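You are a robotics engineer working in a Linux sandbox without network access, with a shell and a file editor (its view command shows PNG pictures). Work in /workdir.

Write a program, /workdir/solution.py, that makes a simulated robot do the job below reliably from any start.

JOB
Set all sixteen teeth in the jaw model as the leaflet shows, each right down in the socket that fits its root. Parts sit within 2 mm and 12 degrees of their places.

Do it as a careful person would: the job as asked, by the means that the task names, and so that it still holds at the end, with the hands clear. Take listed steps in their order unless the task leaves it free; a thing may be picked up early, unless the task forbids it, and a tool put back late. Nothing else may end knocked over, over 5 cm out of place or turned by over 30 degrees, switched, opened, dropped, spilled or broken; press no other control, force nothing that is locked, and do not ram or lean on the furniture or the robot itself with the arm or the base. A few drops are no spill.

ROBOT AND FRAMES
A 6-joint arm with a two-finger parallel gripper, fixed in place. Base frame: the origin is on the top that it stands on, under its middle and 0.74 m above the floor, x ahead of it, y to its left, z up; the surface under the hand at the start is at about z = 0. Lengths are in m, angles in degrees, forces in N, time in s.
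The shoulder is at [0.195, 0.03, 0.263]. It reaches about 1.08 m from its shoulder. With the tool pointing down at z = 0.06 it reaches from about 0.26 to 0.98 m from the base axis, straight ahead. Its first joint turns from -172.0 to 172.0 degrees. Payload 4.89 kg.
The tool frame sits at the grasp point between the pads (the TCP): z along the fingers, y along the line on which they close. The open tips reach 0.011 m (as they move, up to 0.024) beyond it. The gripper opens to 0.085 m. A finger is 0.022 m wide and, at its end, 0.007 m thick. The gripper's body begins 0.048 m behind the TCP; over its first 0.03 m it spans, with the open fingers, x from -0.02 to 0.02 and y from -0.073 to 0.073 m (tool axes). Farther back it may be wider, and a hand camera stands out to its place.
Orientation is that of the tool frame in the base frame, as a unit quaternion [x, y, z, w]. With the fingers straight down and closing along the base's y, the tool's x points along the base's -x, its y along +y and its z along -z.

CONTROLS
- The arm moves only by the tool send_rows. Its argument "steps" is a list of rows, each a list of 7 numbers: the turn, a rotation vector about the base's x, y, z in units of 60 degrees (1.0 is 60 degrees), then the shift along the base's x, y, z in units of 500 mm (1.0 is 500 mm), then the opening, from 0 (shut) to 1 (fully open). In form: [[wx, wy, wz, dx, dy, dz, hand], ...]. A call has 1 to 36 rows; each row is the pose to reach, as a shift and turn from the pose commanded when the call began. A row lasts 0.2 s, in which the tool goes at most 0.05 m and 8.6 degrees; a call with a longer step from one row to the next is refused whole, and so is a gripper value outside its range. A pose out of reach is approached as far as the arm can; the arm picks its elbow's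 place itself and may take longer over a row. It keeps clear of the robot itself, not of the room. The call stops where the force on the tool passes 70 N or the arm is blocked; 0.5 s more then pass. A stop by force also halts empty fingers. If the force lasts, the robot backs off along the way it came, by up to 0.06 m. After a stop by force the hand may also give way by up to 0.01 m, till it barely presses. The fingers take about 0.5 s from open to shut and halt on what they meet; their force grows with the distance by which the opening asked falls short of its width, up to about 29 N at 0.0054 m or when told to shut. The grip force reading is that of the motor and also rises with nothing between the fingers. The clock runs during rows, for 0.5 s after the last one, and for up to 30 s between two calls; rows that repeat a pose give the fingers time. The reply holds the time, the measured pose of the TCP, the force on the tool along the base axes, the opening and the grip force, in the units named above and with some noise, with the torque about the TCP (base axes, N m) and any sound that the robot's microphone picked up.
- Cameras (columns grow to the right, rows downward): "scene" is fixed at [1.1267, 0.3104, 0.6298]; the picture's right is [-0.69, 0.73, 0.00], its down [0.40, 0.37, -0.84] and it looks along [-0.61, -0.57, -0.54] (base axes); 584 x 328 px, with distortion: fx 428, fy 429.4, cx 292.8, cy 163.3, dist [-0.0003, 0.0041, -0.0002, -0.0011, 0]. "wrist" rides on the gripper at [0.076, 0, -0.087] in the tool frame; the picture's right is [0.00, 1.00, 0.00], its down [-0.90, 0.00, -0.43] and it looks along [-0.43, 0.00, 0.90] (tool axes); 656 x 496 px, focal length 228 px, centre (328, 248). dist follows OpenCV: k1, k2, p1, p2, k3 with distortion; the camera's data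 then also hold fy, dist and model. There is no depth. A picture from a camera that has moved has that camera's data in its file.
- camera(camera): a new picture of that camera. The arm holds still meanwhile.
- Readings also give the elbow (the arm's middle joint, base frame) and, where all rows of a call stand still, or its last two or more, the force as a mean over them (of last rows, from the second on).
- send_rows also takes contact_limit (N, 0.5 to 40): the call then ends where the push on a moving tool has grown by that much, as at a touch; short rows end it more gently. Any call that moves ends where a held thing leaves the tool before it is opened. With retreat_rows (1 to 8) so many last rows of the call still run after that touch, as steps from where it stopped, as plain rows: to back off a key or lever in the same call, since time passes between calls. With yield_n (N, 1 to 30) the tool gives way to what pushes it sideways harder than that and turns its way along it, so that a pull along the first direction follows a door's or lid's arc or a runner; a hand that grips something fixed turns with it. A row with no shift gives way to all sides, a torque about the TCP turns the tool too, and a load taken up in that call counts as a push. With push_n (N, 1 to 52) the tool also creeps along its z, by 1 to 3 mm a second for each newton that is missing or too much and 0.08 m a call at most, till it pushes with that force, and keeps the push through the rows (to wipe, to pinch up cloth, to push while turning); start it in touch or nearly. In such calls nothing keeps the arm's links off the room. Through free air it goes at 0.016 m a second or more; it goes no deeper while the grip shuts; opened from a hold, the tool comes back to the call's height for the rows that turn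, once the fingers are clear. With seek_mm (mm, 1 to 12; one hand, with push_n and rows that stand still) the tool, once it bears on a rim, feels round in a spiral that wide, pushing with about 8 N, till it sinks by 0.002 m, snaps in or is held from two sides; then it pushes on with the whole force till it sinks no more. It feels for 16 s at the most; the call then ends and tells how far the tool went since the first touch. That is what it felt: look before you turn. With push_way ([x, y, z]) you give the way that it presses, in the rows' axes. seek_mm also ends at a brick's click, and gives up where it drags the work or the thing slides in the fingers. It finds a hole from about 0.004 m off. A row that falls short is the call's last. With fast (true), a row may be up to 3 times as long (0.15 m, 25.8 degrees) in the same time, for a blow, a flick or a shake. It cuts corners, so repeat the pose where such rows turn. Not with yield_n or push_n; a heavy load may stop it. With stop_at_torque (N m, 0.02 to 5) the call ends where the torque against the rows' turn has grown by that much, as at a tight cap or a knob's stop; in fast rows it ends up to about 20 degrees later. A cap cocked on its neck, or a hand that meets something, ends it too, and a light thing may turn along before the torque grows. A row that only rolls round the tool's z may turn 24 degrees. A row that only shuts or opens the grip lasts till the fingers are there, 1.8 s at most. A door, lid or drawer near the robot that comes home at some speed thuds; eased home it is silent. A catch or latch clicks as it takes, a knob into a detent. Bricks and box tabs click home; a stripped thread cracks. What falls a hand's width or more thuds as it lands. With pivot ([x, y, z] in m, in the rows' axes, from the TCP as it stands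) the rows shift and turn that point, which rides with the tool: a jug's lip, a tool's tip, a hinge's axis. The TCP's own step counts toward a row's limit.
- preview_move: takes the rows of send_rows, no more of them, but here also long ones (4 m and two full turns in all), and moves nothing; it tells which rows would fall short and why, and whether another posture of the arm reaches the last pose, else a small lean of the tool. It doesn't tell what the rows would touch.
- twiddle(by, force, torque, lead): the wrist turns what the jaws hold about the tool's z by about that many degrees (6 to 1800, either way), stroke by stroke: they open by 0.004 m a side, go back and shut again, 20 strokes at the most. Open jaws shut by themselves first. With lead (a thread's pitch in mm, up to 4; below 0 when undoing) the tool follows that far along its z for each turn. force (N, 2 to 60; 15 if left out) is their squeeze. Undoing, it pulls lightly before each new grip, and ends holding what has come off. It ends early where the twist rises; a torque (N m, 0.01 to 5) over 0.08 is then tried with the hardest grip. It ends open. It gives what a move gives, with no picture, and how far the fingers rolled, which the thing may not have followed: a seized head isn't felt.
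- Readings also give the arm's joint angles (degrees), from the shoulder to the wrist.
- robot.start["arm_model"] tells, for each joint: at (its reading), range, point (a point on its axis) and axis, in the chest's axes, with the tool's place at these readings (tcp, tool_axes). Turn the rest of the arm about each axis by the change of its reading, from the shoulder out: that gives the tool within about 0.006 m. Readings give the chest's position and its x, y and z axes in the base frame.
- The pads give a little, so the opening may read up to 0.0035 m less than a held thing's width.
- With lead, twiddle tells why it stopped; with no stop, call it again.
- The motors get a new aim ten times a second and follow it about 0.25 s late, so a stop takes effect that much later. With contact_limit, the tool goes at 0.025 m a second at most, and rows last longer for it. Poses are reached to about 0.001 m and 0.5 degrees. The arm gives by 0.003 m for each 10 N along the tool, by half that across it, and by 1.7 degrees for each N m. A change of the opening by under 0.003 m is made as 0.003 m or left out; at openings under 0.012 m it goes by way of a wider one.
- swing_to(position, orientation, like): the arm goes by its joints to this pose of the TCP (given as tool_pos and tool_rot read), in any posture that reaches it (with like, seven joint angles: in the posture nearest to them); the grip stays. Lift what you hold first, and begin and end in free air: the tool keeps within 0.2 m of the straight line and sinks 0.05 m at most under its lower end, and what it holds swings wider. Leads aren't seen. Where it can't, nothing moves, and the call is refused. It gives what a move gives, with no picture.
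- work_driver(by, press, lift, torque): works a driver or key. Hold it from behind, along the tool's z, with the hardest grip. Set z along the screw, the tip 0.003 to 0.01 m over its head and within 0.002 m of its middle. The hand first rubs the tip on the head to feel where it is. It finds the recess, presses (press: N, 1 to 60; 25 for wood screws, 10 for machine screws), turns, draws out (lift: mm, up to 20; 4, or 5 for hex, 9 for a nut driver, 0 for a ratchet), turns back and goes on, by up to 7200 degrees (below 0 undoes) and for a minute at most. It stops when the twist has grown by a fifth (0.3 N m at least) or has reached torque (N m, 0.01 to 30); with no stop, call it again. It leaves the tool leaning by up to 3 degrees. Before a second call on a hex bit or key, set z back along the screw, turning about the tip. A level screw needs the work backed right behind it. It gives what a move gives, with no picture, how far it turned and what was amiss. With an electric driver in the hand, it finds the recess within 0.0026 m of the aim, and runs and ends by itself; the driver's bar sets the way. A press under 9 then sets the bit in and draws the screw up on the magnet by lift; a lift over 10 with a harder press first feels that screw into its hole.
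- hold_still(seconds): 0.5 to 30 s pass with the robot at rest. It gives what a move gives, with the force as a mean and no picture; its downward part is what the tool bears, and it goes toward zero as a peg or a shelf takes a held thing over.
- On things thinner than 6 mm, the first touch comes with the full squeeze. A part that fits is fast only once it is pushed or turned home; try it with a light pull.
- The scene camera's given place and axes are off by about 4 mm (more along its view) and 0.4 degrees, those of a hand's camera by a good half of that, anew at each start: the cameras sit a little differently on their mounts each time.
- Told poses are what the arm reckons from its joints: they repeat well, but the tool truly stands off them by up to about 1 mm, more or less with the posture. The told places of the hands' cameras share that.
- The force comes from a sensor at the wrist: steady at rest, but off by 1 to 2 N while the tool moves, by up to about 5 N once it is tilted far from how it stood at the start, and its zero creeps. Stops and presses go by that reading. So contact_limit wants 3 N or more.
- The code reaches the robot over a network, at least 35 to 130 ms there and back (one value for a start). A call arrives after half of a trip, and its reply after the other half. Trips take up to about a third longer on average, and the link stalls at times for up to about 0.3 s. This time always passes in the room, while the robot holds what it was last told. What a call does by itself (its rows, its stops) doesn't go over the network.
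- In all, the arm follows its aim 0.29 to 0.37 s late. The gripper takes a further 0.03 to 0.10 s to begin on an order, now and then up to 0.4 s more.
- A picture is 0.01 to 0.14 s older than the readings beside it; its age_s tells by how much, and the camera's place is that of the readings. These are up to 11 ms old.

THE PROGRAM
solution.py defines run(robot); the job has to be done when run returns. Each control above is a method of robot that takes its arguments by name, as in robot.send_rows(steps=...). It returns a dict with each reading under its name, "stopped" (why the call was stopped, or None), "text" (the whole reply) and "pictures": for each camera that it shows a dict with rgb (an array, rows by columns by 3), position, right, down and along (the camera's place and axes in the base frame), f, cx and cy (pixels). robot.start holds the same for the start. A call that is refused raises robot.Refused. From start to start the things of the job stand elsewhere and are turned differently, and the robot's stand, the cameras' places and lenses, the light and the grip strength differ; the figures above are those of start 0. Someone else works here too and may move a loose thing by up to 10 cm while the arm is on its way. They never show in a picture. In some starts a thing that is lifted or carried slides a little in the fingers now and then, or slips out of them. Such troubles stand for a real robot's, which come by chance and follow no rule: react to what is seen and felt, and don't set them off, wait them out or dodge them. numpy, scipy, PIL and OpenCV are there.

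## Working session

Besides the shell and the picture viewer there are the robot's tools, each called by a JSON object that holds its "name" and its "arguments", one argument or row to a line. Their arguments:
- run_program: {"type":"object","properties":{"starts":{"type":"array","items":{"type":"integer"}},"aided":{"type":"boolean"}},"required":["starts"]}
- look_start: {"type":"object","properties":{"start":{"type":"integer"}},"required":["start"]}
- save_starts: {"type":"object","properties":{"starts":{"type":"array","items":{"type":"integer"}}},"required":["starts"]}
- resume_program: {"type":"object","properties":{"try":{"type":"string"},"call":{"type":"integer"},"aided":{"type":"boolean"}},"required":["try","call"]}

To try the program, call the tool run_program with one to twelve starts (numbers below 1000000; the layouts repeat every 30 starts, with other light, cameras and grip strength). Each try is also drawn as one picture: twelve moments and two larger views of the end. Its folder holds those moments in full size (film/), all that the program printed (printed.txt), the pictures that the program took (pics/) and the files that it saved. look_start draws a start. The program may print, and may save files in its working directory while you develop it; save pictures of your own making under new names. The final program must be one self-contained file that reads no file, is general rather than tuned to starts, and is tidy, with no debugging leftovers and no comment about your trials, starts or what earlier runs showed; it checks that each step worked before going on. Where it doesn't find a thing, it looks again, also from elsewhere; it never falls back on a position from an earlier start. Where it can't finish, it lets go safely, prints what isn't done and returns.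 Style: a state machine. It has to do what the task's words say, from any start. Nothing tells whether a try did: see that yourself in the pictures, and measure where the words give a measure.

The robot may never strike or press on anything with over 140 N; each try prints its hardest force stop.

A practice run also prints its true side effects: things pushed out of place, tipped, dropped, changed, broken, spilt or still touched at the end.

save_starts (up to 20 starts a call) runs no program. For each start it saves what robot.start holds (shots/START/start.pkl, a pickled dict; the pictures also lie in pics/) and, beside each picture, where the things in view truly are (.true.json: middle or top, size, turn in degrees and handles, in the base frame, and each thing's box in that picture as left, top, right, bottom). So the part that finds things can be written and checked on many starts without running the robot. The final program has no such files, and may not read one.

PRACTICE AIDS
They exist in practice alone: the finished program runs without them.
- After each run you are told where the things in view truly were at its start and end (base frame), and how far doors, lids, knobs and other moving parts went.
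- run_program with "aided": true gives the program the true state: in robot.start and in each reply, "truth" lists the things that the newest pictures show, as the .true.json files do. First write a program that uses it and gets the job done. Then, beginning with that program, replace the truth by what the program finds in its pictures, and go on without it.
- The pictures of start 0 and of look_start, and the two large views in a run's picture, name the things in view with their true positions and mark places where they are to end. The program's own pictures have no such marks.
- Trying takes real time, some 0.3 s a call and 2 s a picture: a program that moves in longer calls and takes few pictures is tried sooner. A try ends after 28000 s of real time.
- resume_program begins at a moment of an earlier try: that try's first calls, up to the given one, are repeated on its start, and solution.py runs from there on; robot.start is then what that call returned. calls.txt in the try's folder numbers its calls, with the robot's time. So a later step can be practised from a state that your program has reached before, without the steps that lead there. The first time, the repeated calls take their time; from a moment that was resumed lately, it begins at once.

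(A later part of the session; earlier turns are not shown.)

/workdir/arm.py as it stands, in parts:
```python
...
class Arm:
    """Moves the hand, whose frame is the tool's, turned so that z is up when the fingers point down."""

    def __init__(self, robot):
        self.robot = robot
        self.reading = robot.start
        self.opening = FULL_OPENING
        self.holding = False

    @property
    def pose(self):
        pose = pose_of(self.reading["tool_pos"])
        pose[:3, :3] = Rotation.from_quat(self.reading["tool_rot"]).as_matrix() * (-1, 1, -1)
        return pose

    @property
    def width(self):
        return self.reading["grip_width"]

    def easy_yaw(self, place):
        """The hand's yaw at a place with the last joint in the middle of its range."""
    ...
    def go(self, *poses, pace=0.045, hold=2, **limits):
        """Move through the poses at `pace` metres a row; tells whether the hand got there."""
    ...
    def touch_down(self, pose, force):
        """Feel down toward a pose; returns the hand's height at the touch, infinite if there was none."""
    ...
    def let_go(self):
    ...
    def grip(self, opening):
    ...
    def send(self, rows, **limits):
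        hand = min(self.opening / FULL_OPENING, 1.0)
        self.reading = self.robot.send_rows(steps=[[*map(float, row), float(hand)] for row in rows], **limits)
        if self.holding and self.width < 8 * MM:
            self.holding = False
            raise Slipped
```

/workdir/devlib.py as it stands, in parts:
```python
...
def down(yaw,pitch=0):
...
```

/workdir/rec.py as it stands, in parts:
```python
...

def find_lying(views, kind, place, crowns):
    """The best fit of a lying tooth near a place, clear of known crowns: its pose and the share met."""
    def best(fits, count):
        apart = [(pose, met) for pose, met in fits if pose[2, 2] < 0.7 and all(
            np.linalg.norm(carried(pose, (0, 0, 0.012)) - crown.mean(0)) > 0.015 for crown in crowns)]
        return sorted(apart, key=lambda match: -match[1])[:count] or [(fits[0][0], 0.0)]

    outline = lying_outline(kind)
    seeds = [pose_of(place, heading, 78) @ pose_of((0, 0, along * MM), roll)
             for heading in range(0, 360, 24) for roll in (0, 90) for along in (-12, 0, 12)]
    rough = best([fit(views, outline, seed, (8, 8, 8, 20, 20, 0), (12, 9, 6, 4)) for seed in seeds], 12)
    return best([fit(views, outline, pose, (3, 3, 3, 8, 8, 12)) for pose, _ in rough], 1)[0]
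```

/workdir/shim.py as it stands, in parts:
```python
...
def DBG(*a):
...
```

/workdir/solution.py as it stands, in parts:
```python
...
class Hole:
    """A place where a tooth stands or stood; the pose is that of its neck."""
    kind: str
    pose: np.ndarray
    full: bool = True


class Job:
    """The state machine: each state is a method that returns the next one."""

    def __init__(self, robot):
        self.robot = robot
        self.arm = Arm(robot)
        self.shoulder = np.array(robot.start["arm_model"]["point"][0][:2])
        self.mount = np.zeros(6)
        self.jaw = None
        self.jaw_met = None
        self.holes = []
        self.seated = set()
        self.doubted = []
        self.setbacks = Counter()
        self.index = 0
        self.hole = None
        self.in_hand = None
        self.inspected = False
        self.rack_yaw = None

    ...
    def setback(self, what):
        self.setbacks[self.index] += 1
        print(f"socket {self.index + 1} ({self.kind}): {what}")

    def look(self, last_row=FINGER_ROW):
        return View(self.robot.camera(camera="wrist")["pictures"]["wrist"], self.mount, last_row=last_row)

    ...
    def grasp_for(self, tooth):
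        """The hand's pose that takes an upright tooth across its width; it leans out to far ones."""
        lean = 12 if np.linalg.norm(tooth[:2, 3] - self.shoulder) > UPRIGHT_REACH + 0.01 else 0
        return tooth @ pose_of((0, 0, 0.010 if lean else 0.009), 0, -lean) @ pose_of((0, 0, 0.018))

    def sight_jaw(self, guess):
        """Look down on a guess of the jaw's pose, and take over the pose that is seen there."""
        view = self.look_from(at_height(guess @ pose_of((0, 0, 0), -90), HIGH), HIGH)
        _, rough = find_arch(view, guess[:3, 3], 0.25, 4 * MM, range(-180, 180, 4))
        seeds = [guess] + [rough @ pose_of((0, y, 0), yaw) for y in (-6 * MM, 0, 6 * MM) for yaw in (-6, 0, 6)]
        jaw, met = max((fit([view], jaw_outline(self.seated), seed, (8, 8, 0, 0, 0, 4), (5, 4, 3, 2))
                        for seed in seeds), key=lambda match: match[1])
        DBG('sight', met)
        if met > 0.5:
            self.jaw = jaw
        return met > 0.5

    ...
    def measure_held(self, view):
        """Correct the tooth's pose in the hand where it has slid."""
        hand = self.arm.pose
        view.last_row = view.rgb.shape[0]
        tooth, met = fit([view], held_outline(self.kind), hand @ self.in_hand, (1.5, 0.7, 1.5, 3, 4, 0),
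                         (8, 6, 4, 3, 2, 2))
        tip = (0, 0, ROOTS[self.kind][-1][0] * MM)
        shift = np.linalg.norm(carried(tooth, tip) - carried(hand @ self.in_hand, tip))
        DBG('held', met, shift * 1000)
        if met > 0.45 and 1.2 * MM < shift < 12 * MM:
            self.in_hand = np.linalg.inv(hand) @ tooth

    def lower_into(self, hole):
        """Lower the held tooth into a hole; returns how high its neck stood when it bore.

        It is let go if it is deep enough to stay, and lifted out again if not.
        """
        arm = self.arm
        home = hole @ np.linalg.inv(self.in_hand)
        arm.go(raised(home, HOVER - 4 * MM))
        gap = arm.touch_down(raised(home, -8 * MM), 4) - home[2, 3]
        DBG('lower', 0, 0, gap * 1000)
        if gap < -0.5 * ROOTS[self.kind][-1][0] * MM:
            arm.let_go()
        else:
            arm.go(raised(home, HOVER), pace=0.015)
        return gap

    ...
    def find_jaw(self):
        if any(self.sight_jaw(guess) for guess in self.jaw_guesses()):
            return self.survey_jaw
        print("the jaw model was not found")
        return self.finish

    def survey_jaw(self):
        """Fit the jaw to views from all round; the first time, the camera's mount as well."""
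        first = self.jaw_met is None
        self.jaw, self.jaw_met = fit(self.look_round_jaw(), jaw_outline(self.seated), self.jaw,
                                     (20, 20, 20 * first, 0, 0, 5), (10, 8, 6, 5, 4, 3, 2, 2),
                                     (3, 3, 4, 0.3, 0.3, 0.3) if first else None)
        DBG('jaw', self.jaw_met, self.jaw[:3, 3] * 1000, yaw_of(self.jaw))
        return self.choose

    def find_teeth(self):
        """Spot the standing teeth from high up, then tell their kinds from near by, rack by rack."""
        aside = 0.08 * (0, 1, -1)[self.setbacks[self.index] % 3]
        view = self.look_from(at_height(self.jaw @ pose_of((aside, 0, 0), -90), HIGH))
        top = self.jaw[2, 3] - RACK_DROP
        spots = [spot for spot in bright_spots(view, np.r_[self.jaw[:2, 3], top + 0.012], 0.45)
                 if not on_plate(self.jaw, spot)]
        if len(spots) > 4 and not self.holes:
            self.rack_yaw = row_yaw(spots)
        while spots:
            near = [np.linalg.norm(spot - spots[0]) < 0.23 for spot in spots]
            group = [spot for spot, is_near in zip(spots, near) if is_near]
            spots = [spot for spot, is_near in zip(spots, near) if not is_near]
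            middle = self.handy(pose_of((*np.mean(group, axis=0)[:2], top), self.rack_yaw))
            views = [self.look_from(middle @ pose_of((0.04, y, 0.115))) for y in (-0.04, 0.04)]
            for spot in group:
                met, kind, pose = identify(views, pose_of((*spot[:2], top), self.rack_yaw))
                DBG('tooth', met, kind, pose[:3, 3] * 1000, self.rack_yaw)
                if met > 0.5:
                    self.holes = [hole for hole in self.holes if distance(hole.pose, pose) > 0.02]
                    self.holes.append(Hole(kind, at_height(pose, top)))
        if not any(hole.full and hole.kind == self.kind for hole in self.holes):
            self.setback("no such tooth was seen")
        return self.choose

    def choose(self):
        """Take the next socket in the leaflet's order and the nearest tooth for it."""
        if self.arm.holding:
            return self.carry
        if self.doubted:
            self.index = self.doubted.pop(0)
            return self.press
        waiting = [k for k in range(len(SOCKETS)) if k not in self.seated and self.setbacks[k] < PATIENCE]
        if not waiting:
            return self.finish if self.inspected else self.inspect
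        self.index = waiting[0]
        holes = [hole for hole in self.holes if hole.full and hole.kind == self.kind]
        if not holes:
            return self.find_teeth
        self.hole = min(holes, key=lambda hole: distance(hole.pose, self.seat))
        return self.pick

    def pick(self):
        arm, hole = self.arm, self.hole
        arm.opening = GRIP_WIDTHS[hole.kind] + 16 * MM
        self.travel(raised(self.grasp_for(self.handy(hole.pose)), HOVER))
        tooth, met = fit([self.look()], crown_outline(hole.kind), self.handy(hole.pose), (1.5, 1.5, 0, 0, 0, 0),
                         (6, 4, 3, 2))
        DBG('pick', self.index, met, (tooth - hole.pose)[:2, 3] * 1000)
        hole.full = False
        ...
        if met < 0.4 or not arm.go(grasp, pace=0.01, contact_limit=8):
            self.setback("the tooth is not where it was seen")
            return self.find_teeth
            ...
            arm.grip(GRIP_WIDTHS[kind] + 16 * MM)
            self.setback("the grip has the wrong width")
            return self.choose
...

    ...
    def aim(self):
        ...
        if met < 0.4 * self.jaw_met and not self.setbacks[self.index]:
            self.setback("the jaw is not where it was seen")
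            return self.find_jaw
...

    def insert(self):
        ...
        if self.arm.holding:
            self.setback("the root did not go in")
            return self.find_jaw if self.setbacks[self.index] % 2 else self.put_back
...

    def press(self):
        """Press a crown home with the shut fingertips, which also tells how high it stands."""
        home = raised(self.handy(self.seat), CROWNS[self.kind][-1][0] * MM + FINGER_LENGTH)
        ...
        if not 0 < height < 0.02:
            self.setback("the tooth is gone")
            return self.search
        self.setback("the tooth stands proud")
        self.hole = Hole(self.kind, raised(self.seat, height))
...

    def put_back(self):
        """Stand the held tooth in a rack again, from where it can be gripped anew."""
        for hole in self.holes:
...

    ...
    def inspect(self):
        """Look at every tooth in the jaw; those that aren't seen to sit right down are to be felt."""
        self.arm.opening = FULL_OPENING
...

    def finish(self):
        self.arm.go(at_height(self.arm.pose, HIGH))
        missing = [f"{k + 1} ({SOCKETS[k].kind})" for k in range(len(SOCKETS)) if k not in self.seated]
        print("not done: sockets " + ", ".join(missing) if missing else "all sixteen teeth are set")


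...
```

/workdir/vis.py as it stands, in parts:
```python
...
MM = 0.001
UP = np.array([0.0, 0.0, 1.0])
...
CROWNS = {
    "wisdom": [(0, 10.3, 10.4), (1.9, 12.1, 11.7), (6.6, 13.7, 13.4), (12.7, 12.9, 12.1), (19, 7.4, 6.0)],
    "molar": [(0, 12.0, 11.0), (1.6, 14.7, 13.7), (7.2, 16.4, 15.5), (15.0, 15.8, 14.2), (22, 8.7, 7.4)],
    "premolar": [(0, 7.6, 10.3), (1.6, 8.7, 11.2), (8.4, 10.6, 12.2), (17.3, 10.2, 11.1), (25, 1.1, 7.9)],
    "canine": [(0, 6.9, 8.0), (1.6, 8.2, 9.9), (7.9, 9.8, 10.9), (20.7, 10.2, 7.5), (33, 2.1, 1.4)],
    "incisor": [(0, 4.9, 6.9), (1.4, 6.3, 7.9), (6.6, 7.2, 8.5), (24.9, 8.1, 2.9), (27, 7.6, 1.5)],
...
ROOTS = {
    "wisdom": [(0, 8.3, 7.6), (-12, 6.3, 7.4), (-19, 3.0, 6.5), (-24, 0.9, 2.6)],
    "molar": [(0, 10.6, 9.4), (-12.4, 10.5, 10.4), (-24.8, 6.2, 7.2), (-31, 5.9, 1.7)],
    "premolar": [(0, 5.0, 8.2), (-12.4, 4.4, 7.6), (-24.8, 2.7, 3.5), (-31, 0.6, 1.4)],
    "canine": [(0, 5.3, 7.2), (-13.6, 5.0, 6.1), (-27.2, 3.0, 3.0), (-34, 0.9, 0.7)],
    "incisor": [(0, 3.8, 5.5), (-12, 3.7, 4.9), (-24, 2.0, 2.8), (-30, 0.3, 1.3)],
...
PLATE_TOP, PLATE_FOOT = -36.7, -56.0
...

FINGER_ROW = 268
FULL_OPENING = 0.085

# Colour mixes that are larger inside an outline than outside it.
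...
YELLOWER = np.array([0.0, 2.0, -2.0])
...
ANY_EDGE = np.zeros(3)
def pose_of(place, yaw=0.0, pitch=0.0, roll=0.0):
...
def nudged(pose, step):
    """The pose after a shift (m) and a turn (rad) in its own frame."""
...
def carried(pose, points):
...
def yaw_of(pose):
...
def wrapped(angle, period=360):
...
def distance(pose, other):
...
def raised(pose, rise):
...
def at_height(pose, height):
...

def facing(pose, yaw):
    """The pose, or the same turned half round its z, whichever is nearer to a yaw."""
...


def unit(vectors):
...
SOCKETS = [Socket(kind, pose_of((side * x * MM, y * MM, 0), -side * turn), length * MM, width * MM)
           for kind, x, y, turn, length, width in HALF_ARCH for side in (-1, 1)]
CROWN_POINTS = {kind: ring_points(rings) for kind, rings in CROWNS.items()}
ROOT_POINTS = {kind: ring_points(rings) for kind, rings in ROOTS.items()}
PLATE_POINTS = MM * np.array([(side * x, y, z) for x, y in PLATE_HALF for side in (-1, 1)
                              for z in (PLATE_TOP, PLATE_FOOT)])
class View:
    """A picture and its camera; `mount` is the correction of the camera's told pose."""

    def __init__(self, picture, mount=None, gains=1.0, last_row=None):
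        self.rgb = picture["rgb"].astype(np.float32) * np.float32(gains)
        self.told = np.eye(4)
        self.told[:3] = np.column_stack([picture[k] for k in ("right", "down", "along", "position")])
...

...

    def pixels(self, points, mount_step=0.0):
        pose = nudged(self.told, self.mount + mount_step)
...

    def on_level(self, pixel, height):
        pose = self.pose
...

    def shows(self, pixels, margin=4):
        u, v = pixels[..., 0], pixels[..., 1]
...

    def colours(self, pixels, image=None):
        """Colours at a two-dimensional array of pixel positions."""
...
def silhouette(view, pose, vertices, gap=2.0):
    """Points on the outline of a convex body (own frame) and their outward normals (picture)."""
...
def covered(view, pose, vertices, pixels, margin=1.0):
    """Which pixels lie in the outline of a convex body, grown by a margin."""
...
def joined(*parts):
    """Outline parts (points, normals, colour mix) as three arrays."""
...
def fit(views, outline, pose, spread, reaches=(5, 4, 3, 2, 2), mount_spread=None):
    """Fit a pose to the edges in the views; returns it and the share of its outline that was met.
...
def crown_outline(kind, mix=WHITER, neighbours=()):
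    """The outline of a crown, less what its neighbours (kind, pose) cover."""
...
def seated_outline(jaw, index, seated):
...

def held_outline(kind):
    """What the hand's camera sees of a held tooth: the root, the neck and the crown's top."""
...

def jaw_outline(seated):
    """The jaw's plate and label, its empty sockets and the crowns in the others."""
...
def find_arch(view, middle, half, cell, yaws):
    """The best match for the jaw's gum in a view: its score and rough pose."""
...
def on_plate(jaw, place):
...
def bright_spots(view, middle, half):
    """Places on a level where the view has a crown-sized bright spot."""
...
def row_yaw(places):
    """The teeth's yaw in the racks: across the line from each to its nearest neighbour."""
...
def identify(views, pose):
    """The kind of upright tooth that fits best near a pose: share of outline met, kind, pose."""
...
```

```bash
cd /workdir && python - <<'E'
import re
v=open('vis.py').read()
v=v.replace('''    def __init__(self, picture, mount=None, gains=1.0, last_row=None):
        self.rgb = picture["rgb"].astype(np.float32) * np.float32(gains)
''','''    def __init__(self, picture, mount=None, last_row=None):
        self.rgb = picture["rgb"].astype(np.float32)
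''')
a=v.index("    @property\n    def pose(self):\n        return nudged(self.told"); b=v.index("    def pixels(")
v=v[:a]+v[b:]
a=v.index("    def on_level("); b=v.index("    def shows(")
v=v[:a]+v[b:]
a=v.index("def held_outline(kind):"); b=v.index("def jaw_outline(")
v=v[:a]+'''def tooth_outline(kind, held):
    """The root, neck and crown of a tooth; of a held one's crown only the top, between the fingers."""
    def outline(view, pose):
        root, root_normals = silhouette(view, pose, ROOT_POINTS[kind])
        crown, crown_normals = silhouette(view, pose, CROWN_POINTS[kind])
        bare = ~covered(view, pose, CROWN_POINTS[kind], view.pixels(carried(pose, root)), 1.5)
        neck = covered(view, pose, ROOT_POINTS[kind], view.pixels(carried(pose, crown)), -1.0)
        rest = ~neck & (crown_normals[:, 1] > 0.45) if held else ~neck
        return joined((root[bare], root_normals[bare], YELLOWER if held else ANY_EDGE),
                      (crown[neck], crown_normals[neck], -YELLOWER), (crown[rest], crown_normals[rest], ANY_EDGE))
    return outline


'''+v[b:]
v=v.replace('''FINGER_ROW = 268
FULL_OPENING = 0.085
''','''# The hand: the picture row where the fingers begin, and how its underside rises beside a pad (m).
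FINGER_ROW = 268
FULL_OPENING = 0.085
FINGER_LENGTH = 0.024
UNDERSIDE = ([0.008, 0.009, 0.025, 0.055, 0.056], [0.0, 0.035, 0.045, 0.085, 1.0])
''')
v=v.replace('''def facing(pose, yaw):''','''def heading_of(tooth):
    """The way that a lying tooth's crown points."""
    return np.degrees(np.arctan2(tooth[1, 2], tooth[0, 2]))


def facing(pose, yaw):''')
v+='''

def find_lying(views, kind, place, crowns):
    """The best fit of a lying tooth near a place, clear of known crowns: its pose and the share met."""
    def best(fits, count):
        apart = [(pose, met) for pose, met in fits if pose[2, 2] < 0.7 and all(
            np.linalg.norm(carried(pose, (0, 0, 0.012)) - crown.mean(0)) > 0.015 for crown in crowns)]
        return sorted(apart, key=lambda match: -match[1])[:count] or [(fits[0][0], 0.0)]

    outline = tooth_outline(kind, held=False)
    seeds = [pose_of(place, heading, 78) @ pose_of((0, 0, along * MM), roll)
             for heading in range(0, 360, 24) for roll in (0, 90) for along in (-12, 0, 12)]
    rough = best([fit(views, outline, seed, (8, 8, 8, 20, 20, 0), (12, 9, 6, 4)) for seed in seeds], 12)
    return best([fit(views, outline, pose, (3, 3, 3, 8, 8, 12)) for pose, _ in rough], 1)[0]


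def filled(shape, outlines):
    """An image of convex outlines (corners, value), the later over the earlier."""
    image = np.zeros(shape, np.float32)
    for corners, value in outlines:
        cv2.fillConvexPoly(image, cv2.convexHull(np.round(corners).astype(np.int32)), float(value))
    return image


def slab(pose, half_x, half_y):
    return carried(pose, [(x, y, 0) for x in (-half_x, half_x) for y in (-half_y, half_y)])


def relief(solids, middle, half, cell):
    """A grid of points on the tops of convex solids and on the table between them."""
    steps = np.arange(-half, half, cell)
    tops = [((solid[:, :2] - middle[:2] + half) / cell, solid[:, 2].max()) for solid in solids]
    heights = filled((len(steps),) * 2, sorted(tops, key=lambda top: top[1]))
    return np.dstack([*np.meshgrid(steps + middle[0], steps + middle[1]), heights])


def intrusion(ground, hand, opening):
    """How far the ground stands up into a hand that points down."""
    x, y, z = carried(np.linalg.inv(hand), ground.reshape(-1, 3)).T
    return (z + FINGER_LENGTH - np.interp(np.abs(y) - opening / 2, *UNDERSIDE))[np.abs(x) < 0.0125].max()


def changes(before, after, places, expected):
    """Where on a grid of places two views from one spot differ most, outside the expected bodies."""
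    old, new = (np.log(view.colours(view.pixels(places), cv2.blur(view.rgb, (3, 3))) + 25) for view in (before, after))
    pixels, slack = after.pixels(places), np.ones((3, 3), np.uint8)
    known = filled(after.rgb.shape[:2], [(after.pixels(body), 1) for body in expected])
    free = after.shows(pixels) & (after.colours(pixels, cv2.dilate(known, slack, iterations=2)) == 0)
    new -= np.median((new - old)[free], axis=0)
    change = np.abs(new - np.clip(new, cv2.erode(old, slack), cv2.dilate(old, slack))).max(2)
    change = cv2.GaussianBlur(np.minimum(change, 0.3) * free, (0, 0), 5)
    found = []
    while len(found) < 3 and change.max() > 0.08:
        found.append(places.reshape(-1, 3)[change.argmax()])
        change[np.linalg.norm((places - found[-1])[..., :2], axis=2) < 0.04] = 0
    return found
'''
open('vis.py','w').write(v)
a=open('arm.py').read()
a=a.replace("self.width < 8 * MM","self.width < 3 * MM")
open('arm.py','w').write(a)
E
cat > job.py <<'E'


GUM_HEIGHT = 0.065
RACK_DROP = 0.020
HIGH = 0.36
CARRY = 0.105
HOVER = 0.043
UPRIGHT_REACH = 0.865
PATIENCE = 8
GRIP_WIDTHS = {"wisdom": 0.0265, "molar": 0.0305, "premolar": 0.0243, "canine": 0.0218, "incisor": 0.0169}
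JAW_VIEWS = [pose_of((0, 0, 0.135), -90), pose_of((-0.027, 0, 0.075), -180), pose_of((0, -0.072, 0.075), -90, -20),
             pose_of((0, 0.018, 0.075), -90), pose_of((0.023, 0, 0.075), 0)]


@dataclass(eq=False)
class Hole:
    """A place where a tooth stands or stood; the pose is that of its neck."""
    kind: str
    pose: np.ndarray
    full: bool = True


class Job:
    """The state machine: each state is a method that returns the next one.

    A tooth goes by choose, pick, carry, aim, insert and, if it needs it, press.
    A fallen one goes by search, fetch, turn_up and put_back, and is then picked anew.
    """

    def __init__(self, robot):
        self.robot = robot
        self.arm = Arm(robot)
        self.shoulder = np.array(robot.start["arm_model"]["point"][0][:2])
        self.mount = np.zeros(6)
        self.references = [(self.arm.pose, "scene", View(robot.start["pictures"]["scene"]))]
        self.jaw = None
        self.jaw_met = None
        self.rack_yaw = None
        self.holes = []
        self.seated = set()
        self.doubted = []
        self.inspected = False
        self.setbacks = Counter()
        self.index = 0
        self.hole = None
        self.tooth = None
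        self.in_hand = None

    def run(self):
        state = self.find_jaw
        while state:
            DBG('state', state.__name__, self.index, self.arm.reading['time'])
            try:
                state = state()
            except Slipped:
                self.setback("the tooth slipped out of the fingers")
                state = self.search
            except self.robot.Refused as refusal:
                self.setback(f"a move was refused: {refusal}")
                state = self.finish if self.patient else None
        missing = [f"{k + 1} ({SOCKETS[k].kind})" for k in range(len(SOCKETS)) if k not in self.seated]
        print("not done: sockets " + ", ".join(missing) if missing else "all sixteen teeth are set")

    # What is known

    @property
    def kind(self):
        return SOCKETS[self.index].kind

    @property
    def seat(self):
        return self.jaw @ SOCKETS[self.index].frame

    @property
    def patient(self):
        return self.setbacks[self.index] < PATIENCE

    @property
    def clearing(self):
        """A pose on the bare table before the jaw, where a lying tooth can be taken from its crown's end."""
        place = carried(self.jaw, (0, 0.21, 0)) * (1, 1, 0)
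        return pose_of(place, self.arm.easy_yaw(place) + 15)

    def setback(self, what):
        self.setbacks[self.index] += 1
        print(f"socket {self.index + 1} ({self.kind}): {what}")

    def crowns(self, full=True):
        """The crowns in the jaw and those that stand in the racks, or else have left them."""
        return ([carried(self.jaw @ SOCKETS[k].frame, CROWN_POINTS[SOCKETS[k].kind]) for k in self.seated]
                + [carried(hole.pose, CROWN_POINTS[hole.kind]) for hole in self.holes if hole.full == full])

    def ground(self, middle, half, cell):
        """The relief of the board, the racks, the jaw and the standing teeth."""
        board = [slab(raised(self.jaw, PLATE_FOOT * MM), 0.35, 0.135), carried(self.jaw, PLATE_POINTS)]
        gum = [slab(self.jaw @ socket.frame, 0.018, 0.02) for socket in SOCKETS]
        racks = [np.vstack([slab(other.pose, 0.03, 0.027) for other in self.holes
                            if distance(other.pose, hole.pose) < 0.23]) for hole in self.holes]
        return relief(board + gum + racks + self.crowns(), middle, half, cell)

    # Looking and moving

    def look(self, camera="wrist"):
        picture = self.robot.camera(camera=camera)["pictures"][camera]
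        return View(picture, self.mount, FINGER_ROW) if camera == "wrist" else View(picture)

    def travel(self, pose, rise=CARRY):
        """Go to a pose by way of a safe height; tells whether the hand got there."""
        here, safe = self.arm.pose, HIGH if self.jaw is None else self.jaw[2, 3] + rise
        return self.arm.go(at_height(here, max(safe, here[2, 3])), at_height(pose, max(safe, pose[2, 3])), pose)

    def look_from(self, pose):
        outward = pose[:2, 3] - self.shoulder
        excess = max(np.linalg.norm(outward) - UPRIGHT_REACH + 0.3 * max(pose[2, 3] - 0.15, 0), 0)
        self.travel(pose_of((*(-excess * unit(outward)), 0)) @ pose)
        return self.look()

    def look_round_jaw(self):
        self.travel(self.jaw @ JAW_VIEWS[0])
        views = [self.look()]
        for spot in JAW_VIEWS[1:]:
            self.arm.go(self.jaw @ spot)
            views.append(self.look())
        return views

    def look_round(self, place):
        """Three close views of a place, taken from clear of the leaflet."""
        x, y, _ = carried(np.linalg.inv(self.jaw), place)
        over = self.jaw @ pose_of((x, max(y, -0.1), 0.085))
        return [self.look_from(over @ pose_of((0, 0, 0), yaw) @ pose_of((ahead, 0, 0)))
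                for yaw, ahead in ((-45, 0.03), (-90, 0), (-135, 0.03))]

    def overview(self, guess, aside=0.0):
        return self.look_from(at_height(guess @ pose_of((aside, 0, 0), -90), HIGH))

    def handy(self, pose):
        return facing(pose, self.arm.easy_yaw(pose[:3, 3]))

    def grasp_for(self, tooth):
        """The hand's pose that takes an upright tooth across its width; it leans out to far ones."""
        lean = 12 if np.linalg.norm(tooth[:2, 3] - self.shoulder) > UPRIGHT_REACH + 0.01 else 0
        return tooth @ pose_of((0, 0, 0.010 if lean else 0.009), 0, -lean) @ pose_of((0, 0, 0.018))

    def sight_jaw(self, guess):
        """Look down on a guess of the jaw's pose, and take over the pose that is seen there."""
        view = self.overview(guess)
        _, rough = find_arch(view, guess[:3, 3], 0.25, 4 * MM, range(-180, 180, 4))
        seeds = [guess] + [rough @ pose_of((0, y, 0), yaw) for y in (-6 * MM, 0, 6 * MM) for yaw in (-6, 0, 6)]
        jaw, met = max((fit([view], jaw_outline(self.seated), seed, (8, 8, 0, 0, 0, 4), (5, 4, 3, 2))
                        for seed in seeds), key=lambda match: match[1])
        DBG('sight', met)
        if met > 0.5:
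            self.jaw = jaw
        return met > 0.5

    def jaw_guesses(self):
        if self.jaw is not None:
            yield self.jaw
        for bearing in (None, 0, -40, -80, -40, 0, 40, 80):
            if bearing is None:
                view = self.look("scene")
            else:
                view = self.look_from(pose_of((0, 0, 0), bearing) @ pose_of((0.55, 0, HIGH)))
            score, guess = find_arch(view, GUM_HEIGHT * UP, 1.1, 6 * MM, range(-180, 180, 10))
            if score > 0.25:
                yield guess

    def tooth_guesses(self):
        """Where a lost tooth may be: where it was last seen, or where earlier pictures differ from new ones."""
        if self.tooth is not None:
            yield carried(self.tooth, (0, 0, 0.008))
        places = self.ground(self.jaw[:3, 3], 0.5, 2 * MM) + 0.010 * UP
        for pose, camera, before in self.references:
            self.travel(pose)
            yield from changes(before, self.look(camera), places, self.crowns(full=False))

    def measure_held(self, view):
        """Correct the tooth's pose in the hand where it has slid."""
        expected = self.arm.pose @ self.in_hand
        view.last_row = view.rgb.shape[0]
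        tooth, met = fit([view], tooth_outline(self.kind, held=True), expected, (1.5, 0.7, 1.5, 3, 4, 0),
                         (8, 6, 4, 3, 2, 2))
        tip = (0, 0, ROOTS[self.kind][-1][0] * MM)
        shift = np.linalg.norm(carried(tooth, tip) - carried(expected, tip))
        DBG('held', met, shift * 1000)
        if met > 0.45 and 1.2 * MM < shift < 12 * MM:
            self.in_hand = np.linalg.inv(self.arm.pose) @ tooth

    def take(self, tooth, grasp):
        """Come down round a lying tooth, grip it and lift it; tells whether that worked."""
        arm = self.arm
        if not self.travel(raised(grasp, HOVER)):
            return False
        arm.touch_down(grasp, 5)
        DBG('take', distance(arm.pose, grasp) * 1000, arm.reading['stopped'])
        if distance(arm.pose, grasp) > 4 * MM:
            return False
        self.in_hand = np.linalg.inv(arm.pose) @ tooth
        arm.grip(0)
        DBG('took', arm.width * 1000)
        arm.holding = arm.width > 3 * MM
        arm.go(raised(grasp, HOVER), pace=0.015, hold=0)
        return arm.holding

    def lay_down(self, yaw):
        """Feel the held tooth down onto the clearing and let it go."""
        hand = at_height(self.clearing, 0.07) @ pose_of((0, 0, 0), yaw)
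        self.travel(hand)
        self.arm.touch_down(at_height(hand, FINGER_LENGTH - 5 * MM), 4)
        self.tooth = self.arm.pose @ self.in_hand
        self.arm.let_go()
        self.arm.go(hand, pace=0.015, hold=0)

    def lower_into(self, hole):
        """Lower the held tooth into a hole; returns how high its neck stood when it bore.

        It is let go if it is deep enough to stay, and lifted out again if not.
        """
        arm = self.arm
        home = hole @ np.linalg.inv(self.in_hand)
        arm.go(raised(home, HOVER - 4 * MM))
        gap = arm.touch_down(raised(home, -8 * MM), 4) - home[2, 3]
        DBG('lower', 0, 0, gap * 1000)
        if gap < -0.5 * ROOTS[self.kind][-1][0] * MM:
            arm.let_go()
            self.tooth = hole
        else:
            arm.go(raised(home, HOVER), pace=0.015)
        return gap

    # States: finding the things

    def find_jaw(self):
        if any(self.sight_jaw(guess) for guess in self.jaw_guesses()):
            return self.survey_jaw
        print("the jaw model was not found")
        return self.finish

    def survey_jaw(self):
        """Fit the jaw to views from all round; the first time, the camera's mount as well."""
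        first = self.jaw_met is None
        self.jaw, self.jaw_met = fit(self.look_round_jaw(), jaw_outline(self.seated), self.jaw,
                                     (20, 20, 20 * first, 0, 0, 5), (10, 8, 6, 5, 4, 3, 2, 2),
                                     (3, 3, 4, 0.3, 0.3, 0.3) if first else None)
        DBG('jaw', self.jaw_met, self.jaw[:3, 3] * 1000, yaw_of(self.jaw))
        return self.choose

    def find_teeth(self):
        """Spot the standing teeth from high up, then tell their kinds from near by, rack by rack."""
        self.arm.opening = FULL_OPENING
        view = self.overview(self.jaw, 0.08 * (0, 1, -1)[self.setbacks[self.index] % 3])
        top = self.jaw[2, 3] - RACK_DROP
        spots = [spot for spot in bright_spots(view, np.r_[self.jaw[:2, 3], top + 0.012], 0.45)
                 if not on_plate(self.jaw, spot)]
        if not self.holes:
            self.references[:-1] = [(self.arm.pose, "wrist", view)]
            self.rack_yaw = row_yaw(spots) if len(spots) > 4 else yaw_of(self.jaw)
        while spots:
            near = [np.linalg.norm(spot - spots[0]) < 0.23 for spot in spots]
            group = [spot for spot, is_near in zip(spots, near) if is_near]
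            spots = [spot for spot, is_near in zip(spots, near) if not is_near]
            middle = self.handy(pose_of((*np.mean(group, axis=0)[:2], top), self.rack_yaw))
            views = [self.look_from(middle @ pose_of((0.04, y, 0.115))) for y in (-0.04, 0.04)]
            for spot in group:
                met, kind, pose = identify(views, pose_of((*spot[:2], top), self.rack_yaw))
                DBG('tooth', met, kind, pose[:3, 3] * 1000, self.rack_yaw)
                if met > 0.5:
                    self.holes = [hole for hole in self.holes if distance(hole.pose, pose) > 0.02]
                    self.holes.append(Hole(kind, at_height(pose, top)))
        if any(hole.full and hole.kind == self.kind for hole in self.holes):
            return self.choose
        self.setback("no such tooth stands in the racks")
        return self.search

    # States: setting a tooth

    def choose(self):
        """Take the next socket in the leaflet's order and the nearest tooth for it."""
        if self.arm.holding:
            return self.carry
        if self.doubted:
            self.index = self.doubted.pop(0)
            return self.press
        waiting = [k for k in range(len(SOCKETS)) if k not in self.seated and self.setbacks[k] < PATIENCE]
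        if not waiting:
            return self.finish if self.inspected else self.inspect
        self.index = waiting[0]
        holes = [hole for hole in self.holes if hole.full and hole.kind == self.kind]
        if not holes:
            return self.find_teeth
        self.hole = min(holes, key=lambda hole: distance(hole.pose, self.seat))
        return self.pick

    def pick(self):
        """Look at the standing tooth from close by, grip its crown and draw it out."""
        arm, hole = self.arm, self.hole
        arm.opening = GRIP_WIDTHS[hole.kind] + 16 * MM
        self.travel(raised(self.grasp_for(self.handy(hole.pose)), HOVER))
        tooth, met = fit([self.look()], crown_outline(hole.kind), self.handy(hole.pose), (1.5, 1.5, 0, 0, 0, 0),
                         (6, 4, 3, 2))
        DBG('pick', self.index, met, (tooth - hole.pose)[:2, 3] * 1000)
        hole.full = False
        grasp = self.grasp_for(tooth)
        if met < 0.4 or not arm.go(grasp, pace=0.01, contact_limit=8):
            self.setback("the tooth is not where it was seen")
            for other in self.holes:
                other.full = False
            return self.find_jaw
        arm.grip(0)
        kind = min(GRIP_WIDTHS, key=lambda other: abs(GRIP_WIDTHS[other] - arm.width))
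        DBG('grip', arm.width * 1000)
        if kind != hole.kind or arm.width < 12 * MM:
            hole.kind, hole.full = kind, arm.width > 12 * MM
            arm.grip(GRIP_WIDTHS[kind] + 16 * MM)
            self.setback("the grip has the wrong width")
            return self.choose
        self.tooth = hole.pose = tooth
        self.in_hand = np.linalg.inv(grasp) @ tooth
        arm.holding = True
        arm.go(raised(grasp, 0.038), pace=0.015, hold=0)
        return self.carry

    def carry(self):
        """Bring the tooth over its socket."""
        easy = self.arm.easy_yaw(self.seat[:3, 3])
        least_turn = easy + np.clip(wrapped(yaw_of(self.hole.pose) - easy), -70, 70)
        if self.travel(raised(facing(self.seat, least_turn) @ np.linalg.inv(self.in_hand), HOVER)):
            return self.aim
        self.setback("the hand did not get to the socket")
        return self.put_back

    def aim(self):
        """See that the jaw is still there, and how the tooth sits in the fingers."""
        view = self.look()
        jaw, met = fit([view], jaw_outline(self.seated), self.jaw, (2, 2, 0, 0, 0, 1), (6, 4, 3, 2))
        DBG('aim', met, (jaw - self.jaw)[:2, 3] * 1000)
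        if met >= 0.4 * self.jaw_met:
            self.jaw = jaw
        elif self.setbacks[self.index] % 2 == 0:
            self.setback("the jaw is not where it was seen")
            return self.find_jaw
        self.measure_held(view)
        return self.insert

    def insert(self):
        gap = self.lower_into(facing(self.seat, yaw_of(self.arm.pose)))
        if self.arm.holding:
            self.setback("the root did not go in")
            return self.find_jaw if self.setbacks[self.index] % 2 else self.put_back
        self.seated.add(self.index)
        self.inspected = False
        return self.press if gap > 2 * MM else self.choose

    def press(self):
        """Press a crown home with the shut fingertips, which also tells how high it stands."""
        home = raised(self.handy(self.seat), CROWNS[self.kind][-1][0] * MM + FINGER_LENGTH)
        self.travel(raised(home, 0.028), 0.08)
        self.arm.grip(0)
        height = self.arm.touch_down(raised(home, -6 * MM), 8) - home[2, 3]
        DBG('press', self.kind, 0, 0, height * 1000, 0, 0, 0)
        self.arm.go(raised(home, 0.028), hold=0)
        if abs(height) < 1.8 * MM:
            return self.choose
        self.seated.discard(self.index)
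        if not 0 < height < 0.02:
            self.setback("the tooth is gone")
            return self.search
        self.setback("the tooth stands proud")
        self.hole = Hole(self.kind, raised(self.seat, height))
        return self.pick if self.patient else self.choose

    def put_back(self):
        """Stand the held tooth in a rack again, from where it can be gripped anew."""
        holes = [hole for hole in self.holes if hole.kind == self.kind and not hole.full]
        for hole in sorted(holes, key=lambda hole: np.linalg.norm(hole.pose[:2, 3])):
            if self.travel(raised(self.handy(hole.pose) @ np.linalg.inv(self.in_hand), HOVER)):
                self.measure_held(self.look())
                self.lower_into(self.handy(hole.pose))
            if not self.arm.holding:
                hole.full = True
                return self.choose
        self.setback("the root did not go into the rack")
        self.lay_down(0)
        return self.search

    # States: getting back a fallen tooth

    def search(self):
        """Find the lost tooth, be it upright in a hole or a socket, or lying somewhere."""
        self.arm.opening = FULL_OPENING
        empty = [Hole(self.kind, self.jaw @ socket.frame) for k, socket in enumerate(SOCKETS) if k not in self.seated]
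        empty += [hole for hole in self.holes if not hole.full]
        for place in self.tooth_guesses() if self.patient else []:
            views = self.look_round(place)
            for hole in (hole for hole in empty if np.linalg.norm((hole.pose[:3, 3] - place)[:2]) < 0.03):
                _, met = fit(views, crown_outline(self.kind), hole.pose, (2, 2, 3, 0, 0, 0), (6, 4, 3, 2))
                DBG('upright', place * 1000, met)
                if met > 0.75 and distance(hole.pose, self.seat) < 5 * MM:
                    self.seated.add(self.index)
                    self.inspected = False
                    return self.press
                if met > 0.75:
                    self.hole, hole.kind = hole, self.kind
                    return self.pick
            tooth, met = find_lying(views, self.kind, place, self.crowns())
            DBG('lying', place * 1000, met, tooth[:3, 3] * 1000, heading_of(tooth), np.degrees(np.arccos(tooth[2, 2])), tooth[2, :2])
            if met > 0.6:
                self.tooth = tooth
                askew = abs(wrapped(heading_of(tooth) - yaw_of(self.clearing)))
                return self.turn_up if distance(tooth, self.clearing) < 0.05 and askew < 35 else self.fetch
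        self.setback("the tooth was not found")
        return self.choose

    def fetch(self):
        """Take the lying tooth from above, by its crown or its root, and lay it on the clearing."""
        self.setback("the tooth lies on its side")
        tooth, heading = self.tooth, heading_of(self.tooth)
        ground = self.ground(tooth[:3, 3], 0.12, MM)
        grips = []
        for along, rings in ((9 * MM, CROWNS), (-13 * MM, ROOTS)):
            hand = pose_of(carried(tooth, (0, 0, along)) + (FINGER_LENGTH - 5 * MM) * UP, heading)
            width = 2 * MM * np.max(np.array(rings[self.kind])[:, 1:])
            grips.append((facing(hand, yaw_of(self.jaw) - 90), width + 6 * MM))
        shifts = [pose_of((0, 0, 0), way)[:3, 0] * far * MM for far in (0, 8, 16, 24) for way in range(0, 360, 30)]
        for shift in shifts[11:]:
            for hand, self.arm.opening in grips:
                if intrusion(ground, pose_of(shift) @ hand, self.arm.opening) < 3 * MM:
                    DBG('fetch', shift * 1000, self.arm.opening * 1000)
                    if shift.any():
                        self.drag(grips[0][0], shift + 6 * MM * unit(shift))
                    elif self.take(tooth, hand):
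                        self.lay_down(wrapped(yaw_of(hand) - heading))
                    return self.search
        return self.choose

    def drag(self, hand, shift):
        """Put the shut fingertips on a lying crown and draw it away from a wall."""
        arm = self.arm
        arm.opening = 0
        self.travel(raised(hand, HOVER))
        if arm.touch_down(hand, 3) < np.inf:
            arm.go(pose_of(shift) @ arm.pose, pace=3 * MM, push_n=4)
        self.tooth = pose_of(shift) @ self.tooth

    def turn_up(self):
        """Grip the tooth on the clearing from its crown's end, so that it can be stood upright."""
        heading, tilt = heading_of(self.tooth), np.degrees(np.arccos(self.tooth[2, 2]))
        roll = 0 if abs(self.tooth[2, 0]) > abs(self.tooth[2, 1]) else 90
        tooth = pose_of(self.tooth[:3, 3], heading, tilt) @ pose_of((0, 0, 0), roll)
        tips = np.maximum(carried(tooth, (0, 0, 4 * MM)), (-np.inf, -np.inf, 0.011))
        self.arm.opening = GRIP_WIDTHS[self.kind] + 16 * MM
        if self.take(tooth, pose_of(tips, heading, 60) @ pose_of(FINGER_LENGTH * UP)):
            return self.put_back
        self.setback("the lying tooth was not gripped")
        return self.search

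    # States: ending

    def inspect(self):
        """Look at every tooth in the jaw; those that aren't seen to sit right down are to be felt."""
        self.arm.opening = FULL_OPENING
        views = self.look_round_jaw()
        jaw, met = fit(views, jaw_outline(self.seated), self.jaw, (2, 2, 0, 0, 0, 1), (6, 4, 3, 2))
        DBG('final', met)
        if met < 0.4 * self.jaw_met and self.patient:
            self.setback("the jaw is not where it was seen")
            return self.find_jaw
        self.jaw, self.inspected = jaw, True
        for index in sorted(self.seated):
            tooth, met = fit(views, seated_outline(jaw, index, self.seated), jaw @ SOCKETS[index].frame,
                             (0.5, 0.5, 4, 0, 0, 0), (6, 4, 3, 2))
            DBG('inspect', index, met, (tooth - jaw)[2, 3] * 1000)
            if met < 0.55 or (tooth - jaw)[2, 3] > 1.5 * MM:
                self.doubted.append(index)
        return self.choose

    def finish(self):
        """Lay down what is still held, and take the hand clear."""
        if self.arm.holding:
            self.lay_down(0)
        if self.jaw is not None:
            self.travel(at_height(self.jaw @ JAW_VIEWS[0], HIGH))


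def run(robot):
    Job(robot).run()
E
cat > drop2.py <<'E'

import random
_DROP = {0, 3, 6, 10, 13}
_JOB = []
def _meddle(s, k, who):
    job = _JOB[0]
    if 'carry' in who and job.index in _DROP and job.arm.holding:
        rnd = random.Random(job.index * 1000 + int(abs(s.start['tool_pos'][0]) * 1e4))
        rows = k['steps']; n = rnd.randrange(1, max(2, len(rows) - 4))
        w = job.arm.width / .085
        k = dict(steps=rows[:n + 1] + [rows[n + 1][:6] + [w + .2]] * 3 + [rows[n + 1][:6] + [0]] * 3)
        _DROP.discard(job.index)
    return k
_init = Job.__init__
def _i(self, r): _init(self, r); _JOB.append(self)
Job.__init__ = _i
E
cat vis.py arm.py job.py shim.py drop2.py > solution.py && python -m pyflakes solution.py 2>/dev/null | head; python -c "import ast;ast.parse(open('/workdir/solution.py').read())"
```

```text
(no output)
```

{"name": "run_program", "arguments": {
  "starts": [3,7,11]
}}

```text
start 3: the program ran to its end; ended at 1148 s after 592 calls; force stops 0; side effects: none; picture: runs/019_start3/film.png
truly, at the start (base frame, m): molar tooth middle [0.9, -0.201, 0.041], turned 180.0 degrees; incisor tooth middle [0.824, -0.201, 0.044], turned -180.0 degrees; premolar tooth middle [0.9, -0.267, 0.042], turned -180.0 degrees; wisdom tooth middle [0.824, -0.267, 0.043], turned -180.0 degrees; canine tooth middle [0.9, -0.333, 0.045], turned -180.0 degrees; molar tooth middle [0.824, -0.333, 0.041], turned -180.0 degrees; incisor tooth middle [0.9, -0.399, 0.044], turned -180.0 degrees; premolar tooth middle [0.824, -0.399, 0.042], turned -180.0 degrees; premolar tooth middle [0.41, -0.201, 0.042], turned 180.0 degrees; molar tooth middle [0.334, -0.201, 0.041], turned -180.0 degrees; wisdom tooth middle [0.41, -0.267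, 0.043], turned 180.0 degrees; incisor tooth middle [0.334, -0.267, 0.044], turned -180.0 degrees; incisor tooth middle [0.41, -0.333, 0.044], turned 180.0 degrees; canine tooth middle [0.334, -0.333, 0.045], turned -180.0 degrees; molar tooth middle [0.41, -0.399, 0.041], turned -180.0 degrees; premolar tooth middle [0.334, -0.399, 0.042], turned 180.0 degrees
truly, at the end (base frame, m): molar tooth middle [0.691, -0.301, 0.061], turned 104.0 degrees; incisor tooth middle [0.644, -0.222, 0.064], turned 150.0 degrees; premolar tooth middle [0.673, -0.253, 0.062], turned 119.0 degrees; wisdom tooth middle [0.704, -0.366, 0.063], turned 98.0 degrees; canine tooth middle [0.659, -0.235, 0.065], turned 132.0 degrees; molar tooth middle [0.617, -0.089, 0.027], turned 171.0 degrees; incisor tooth middle [0.627, -0.216, 0.064], turned 168.0 degrees; premolar tooth middle [0.682, -0.273, 0.062], turned 110.0 degrees; premolar tooth middle [0.459, -0.256, 0.017], turned -73.0 degrees; molar tooth middle [0.544, -0.301, 0.061], turned -105.0 degrees; wisdom tooth middle [0.531, -0.367, 0.063], turned -99.0 degrees; incisor tooth middle [0.608, -0.216, 0.064], turned -170.0 degrees; incisor tooth middle [0.591, -0.222, 0.064], turned -150.0 degrees; canine tooth middle [0.504, -0.317, 0.037], turned -57.0 degrees; molar tooth middle [0.537, -0.335, 0.061], turned -102.0 degrees; premolar tooth middle [0.562, -0.253, 0.062], turned -121.0 degrees
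socket 1 (wisdom): the tooth slipped out of the fingers
socket 1 (wisdom): the tooth lies on its side
socket 1 (wisdom): the tooth lies on its side
socket 4 (molar): the tooth slipped out of the fingers
socket 4 (molar): the tooth lies on its side
socket 4 (molar): the tooth lies on its side
socket 4 (molar): the tooth lies on its side
socket 4 (molar): the tooth lies on its side
socket 4 (molar): the tooth lies on its side
socket 4 (molar): the tooth lies on its side
socket 4 (molar): the tooth lies on its side
socket 4 (molar): the tooth was not found
socket 7 (premolar): the tooth slipped out of the fingers
socket 7 (premolar): the tooth lies on its side
socket 7 (premolar): the tooth lies on its side
socket 7 (premolar): the tooth lies on its side
socket 7 (premolar): the tooth lies on its side
socket 7 (premolar): the tooth lies on its side
socket 7 (premolar): the tooth lies on its side
socket 7 (premolar): the tooth lies on its side
socket 7 (premolar): the tooth was not found
socket 11 (canine): the tooth slipped out of the fingers
socket 11 (canine): the tooth lies on its side
socket 11 (canine): the tooth lies on its side
socket 11 (canine): the tooth lies on its side
socket 11 (canine): the tooth lies on its side
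socket 11 (canine): the tooth lies on its side
socket 11 (canine): the tooth lies on its side
socket 11 (canine): the tooth lies on its side
socket 11 (canine): the tooth was not found
socket 14 (incisor): the tooth slipped out of the fingers
not done: sockets 4 (molar), 7 (premolar), 11 (canine)

start 7: the program ran to its end; ended at 976 s after 533 calls; force stops 0; side effects: none; picture: runs/019_start7/film.png
truly, at the start (base frame, m): molar tooth middle [0.9, -0.201, 0.041], turned 180.0 degrees; incisor tooth middle [0.824, -0.201, 0.044], turned -180.0 degrees; premolar tooth middle [0.9, -0.267, 0.042], turned -180.0 degrees; wisdom tooth middle [0.824, -0.267, 0.043], turned -180.0 degrees; canine tooth middle [0.9, -0.333, 0.045], turned -180.0 degrees; molar tooth middle [0.824, -0.333, 0.041], turned -180.0 degrees; incisor tooth middle [0.9, -0.399, 0.044], turned -180.0 degrees; premolar tooth middle [0.824, -0.399, 0.042], turned -180.0 degrees; premolar tooth middle [0.41, -0.201, 0.042], turned 180.0 degrees; molar tooth middle [0.334, -0.201, 0.041], turned -180.0 degrees; wisdom tooth middle [0.41, -0.267, 0.043], turned 180.0 degrees; incisor tooth middle [0.334, -0.267, 0.044], turned -180.0 degrees; incisor tooth middle [0.41, -0.333, 0.044], turned 180.0 degrees; canine tooth middle [0.334, -0.333, 0.045], turned -180.0 degrees; molar tooth middle [0.41, -0.399, 0.041], turned -180.0 degrees; premolar tooth middle [0.334, -0.399, 0.042], turned 180.0 degrees
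truly, at the end (base frame, m): molar tooth middle [0.696, -0.337, 0.061], turned 98.0 degrees; incisor tooth middle [0.645, -0.223, 0.064], turned -32.0 degrees; premolar tooth middle [0.672, -0.255, 0.062], turned 118.0 degrees; wisdom tooth middle [0.701, -0.369, 0.063], turned 97.0 degrees; canine tooth middle [0.66, -0.236, 0.065], turned 131.0 degrees; molar tooth middle [0.543, -0.3, 0.061], turned -107.0 degrees; incisor tooth middle [0.627, -0.216, 0.064], turned 167.0 degrees; premolar tooth middle [0.682, -0.275, 0.062], turned 109.0 degrees; premolar tooth middle [0.552, -0.273, 0.062], turned -114.0 degrees; molar tooth middle [0.69, -0.303, 0.061], turned 102.0 degrees; wisdom tooth middle [0.529, -0.365, 0.063], turned -100.0 degrees; incisor tooth middle [0.609, -0.216, 0.064], turned -172.0 degrees; incisor tooth middle [0.591, -0.222, 0.064], turned -151.0 degrees; canine tooth middle [0.335, -0.333, 0.057], turned 90.0 degrees; molar tooth middle [0.535, -0.333, 0.061], turned -102.0 degrees; premolar tooth middle [0.562, -0.253, 0.062], turned -121.0 degrees
socket 1 (wisdom): the tooth slipped out of the fingers
socket 1 (wisdom): the tooth lies on its side
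socket 4 (molar): the tooth slipped out of the fingers
socket 4 (molar): the tooth lies on its side
socket 4 (molar): the tooth lies on its side
socket 4 (molar): the tooth lies on its side
socket 7 (premolar): the tooth slipped out of the fingers
socket 7 (premolar): the tooth lies on its side
socket 11 (canine): the tooth slipped out of the fingers
socket 11 (canine): the tooth lies on its side
socket 11 (canine): the tooth lies on its side
socket 11 (canine): the root did not go in
socket 11 (canine): the root did not go in
socket 11 (canine): the root did not go in
socket 11 (canine): the root did not go in
socket 11 (canine): the root did not go in
socket 14 (incisor): the tooth slipped out of the fingers
socket 14 (incisor): the tooth lies on its side
not done: sockets 11 (canine)

start 11: the program ran to its end; ended at 1080 s after 565 calls; force stops 0; side effects: none; picture: runs/019_start11/film.png
truly, at the start (base frame, m): molar tooth middle [0.9, -0.201, 0.041], turned 180.0 degrees; incisor tooth middle [0.824, -0.201, 0.044], turned -180.0 degrees; premolar tooth middle [0.9, -0.267, 0.042], turned -180.0 degrees; wisdom tooth middle [0.824, -0.267, 0.043], turned -180.0 degrees; canine tooth middle [0.9, -0.333, 0.045], turned -180.0 degrees; molar tooth middle [0.824, -0.333, 0.041], turned -180.0 degrees; incisor tooth middle [0.9, -0.399, 0.044], turned -180.0 degrees; premolar tooth middle [0.824, -0.399, 0.042], turned -180.0 degrees; premolar tooth middle [0.41, -0.201, 0.042], turned 180.0 degrees; molar tooth middle [0.334, -0.201, 0.041], turned -180.0 degrees; wisdom tooth middle [0.41, -0.267, 0.043], turned 180.0 degrees; incisor tooth middle [0.334, -0.267, 0.044], turned -180.0 degrees; incisor tooth middle [0.41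, -0.333, 0.044], turned 180.0 degrees; canine tooth middle [0.334, -0.333, 0.045], turned -180.0 degrees; molar tooth middle [0.41, -0.399, 0.041], turned -180.0 degrees; premolar tooth middle [0.334, -0.399, 0.042], turned 180.0 degrees
truly, at the end (base frame, m): molar tooth middle [0.69, -0.303, 0.061], turned 103.0 degrees; incisor tooth middle [0.645, -0.224, 0.064], turned -29.0 degrees; premolar tooth middle [0.674, -0.255, 0.062], turned 117.0 degrees; wisdom tooth middle [0.702, -0.369, 0.063], turned 97.0 degrees; canine tooth middle [0.661, -0.237, 0.065], turned 132.0 degrees; molar tooth middle [0.775, -0.351, 0.022], turned 146.0 degrees; incisor tooth middle [0.628, -0.217, 0.064], turned 167.0 degrees; premolar tooth middle [0.682, -0.276, 0.062], turned 109.0 degrees; premolar tooth middle [0.553, -0.273, 0.062], turned 67.0 degrees; molar tooth middle [0.544, -0.3, 0.061], turned -107.0 degrees; wisdom tooth middle [0.53, -0.365, 0.063], turned -100.0 degrees; incisor tooth middle [0.61, -0.216, 0.064], turned -171.0 degrees; incisor tooth middle [0.592, -0.222, 0.064], turned -151.0 degrees; canine tooth middle [0.576, -0.235, 0.065], turned 45.0 degrees; molar tooth middle [0.536, -0.334, 0.061], turned -103.0 degrees; premolar tooth middle [0.563, -0.253, 0.062], turned -121.0 degrees
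socket 1 (wisdom): the tooth slipped out of the fingers
socket 1 (wisdom): the tooth lies on its side
socket 4 (molar): the tooth slipped out of the fingers
socket 4 (molar): the tooth lies on its side
socket 4 (molar): the tooth lies on its side
socket 4 (molar): the tooth lies on its side
socket 4 (molar): the tooth lies on its side
socket 4 (molar): the tooth lies on its side
socket 4 (molar): the tooth lies on its side
socket 4 (molar): the tooth lies on its side
socket 4 (molar): the tooth was not found
socket 7 (premolar): the tooth slipped out of the fingers
socket 7 (premolar): the tooth lies on its side
socket 7 (premolar): the tooth lies on its side
socket 11 (canine): the tooth slipped out of the fingers
socket 11 (canine): the tooth lies on its side
socket 14 (incisor): the tooth slipped out of the fingers
socket 14 (incisor): the tooth lies on its side
not done: sockets 4 (molar)
```

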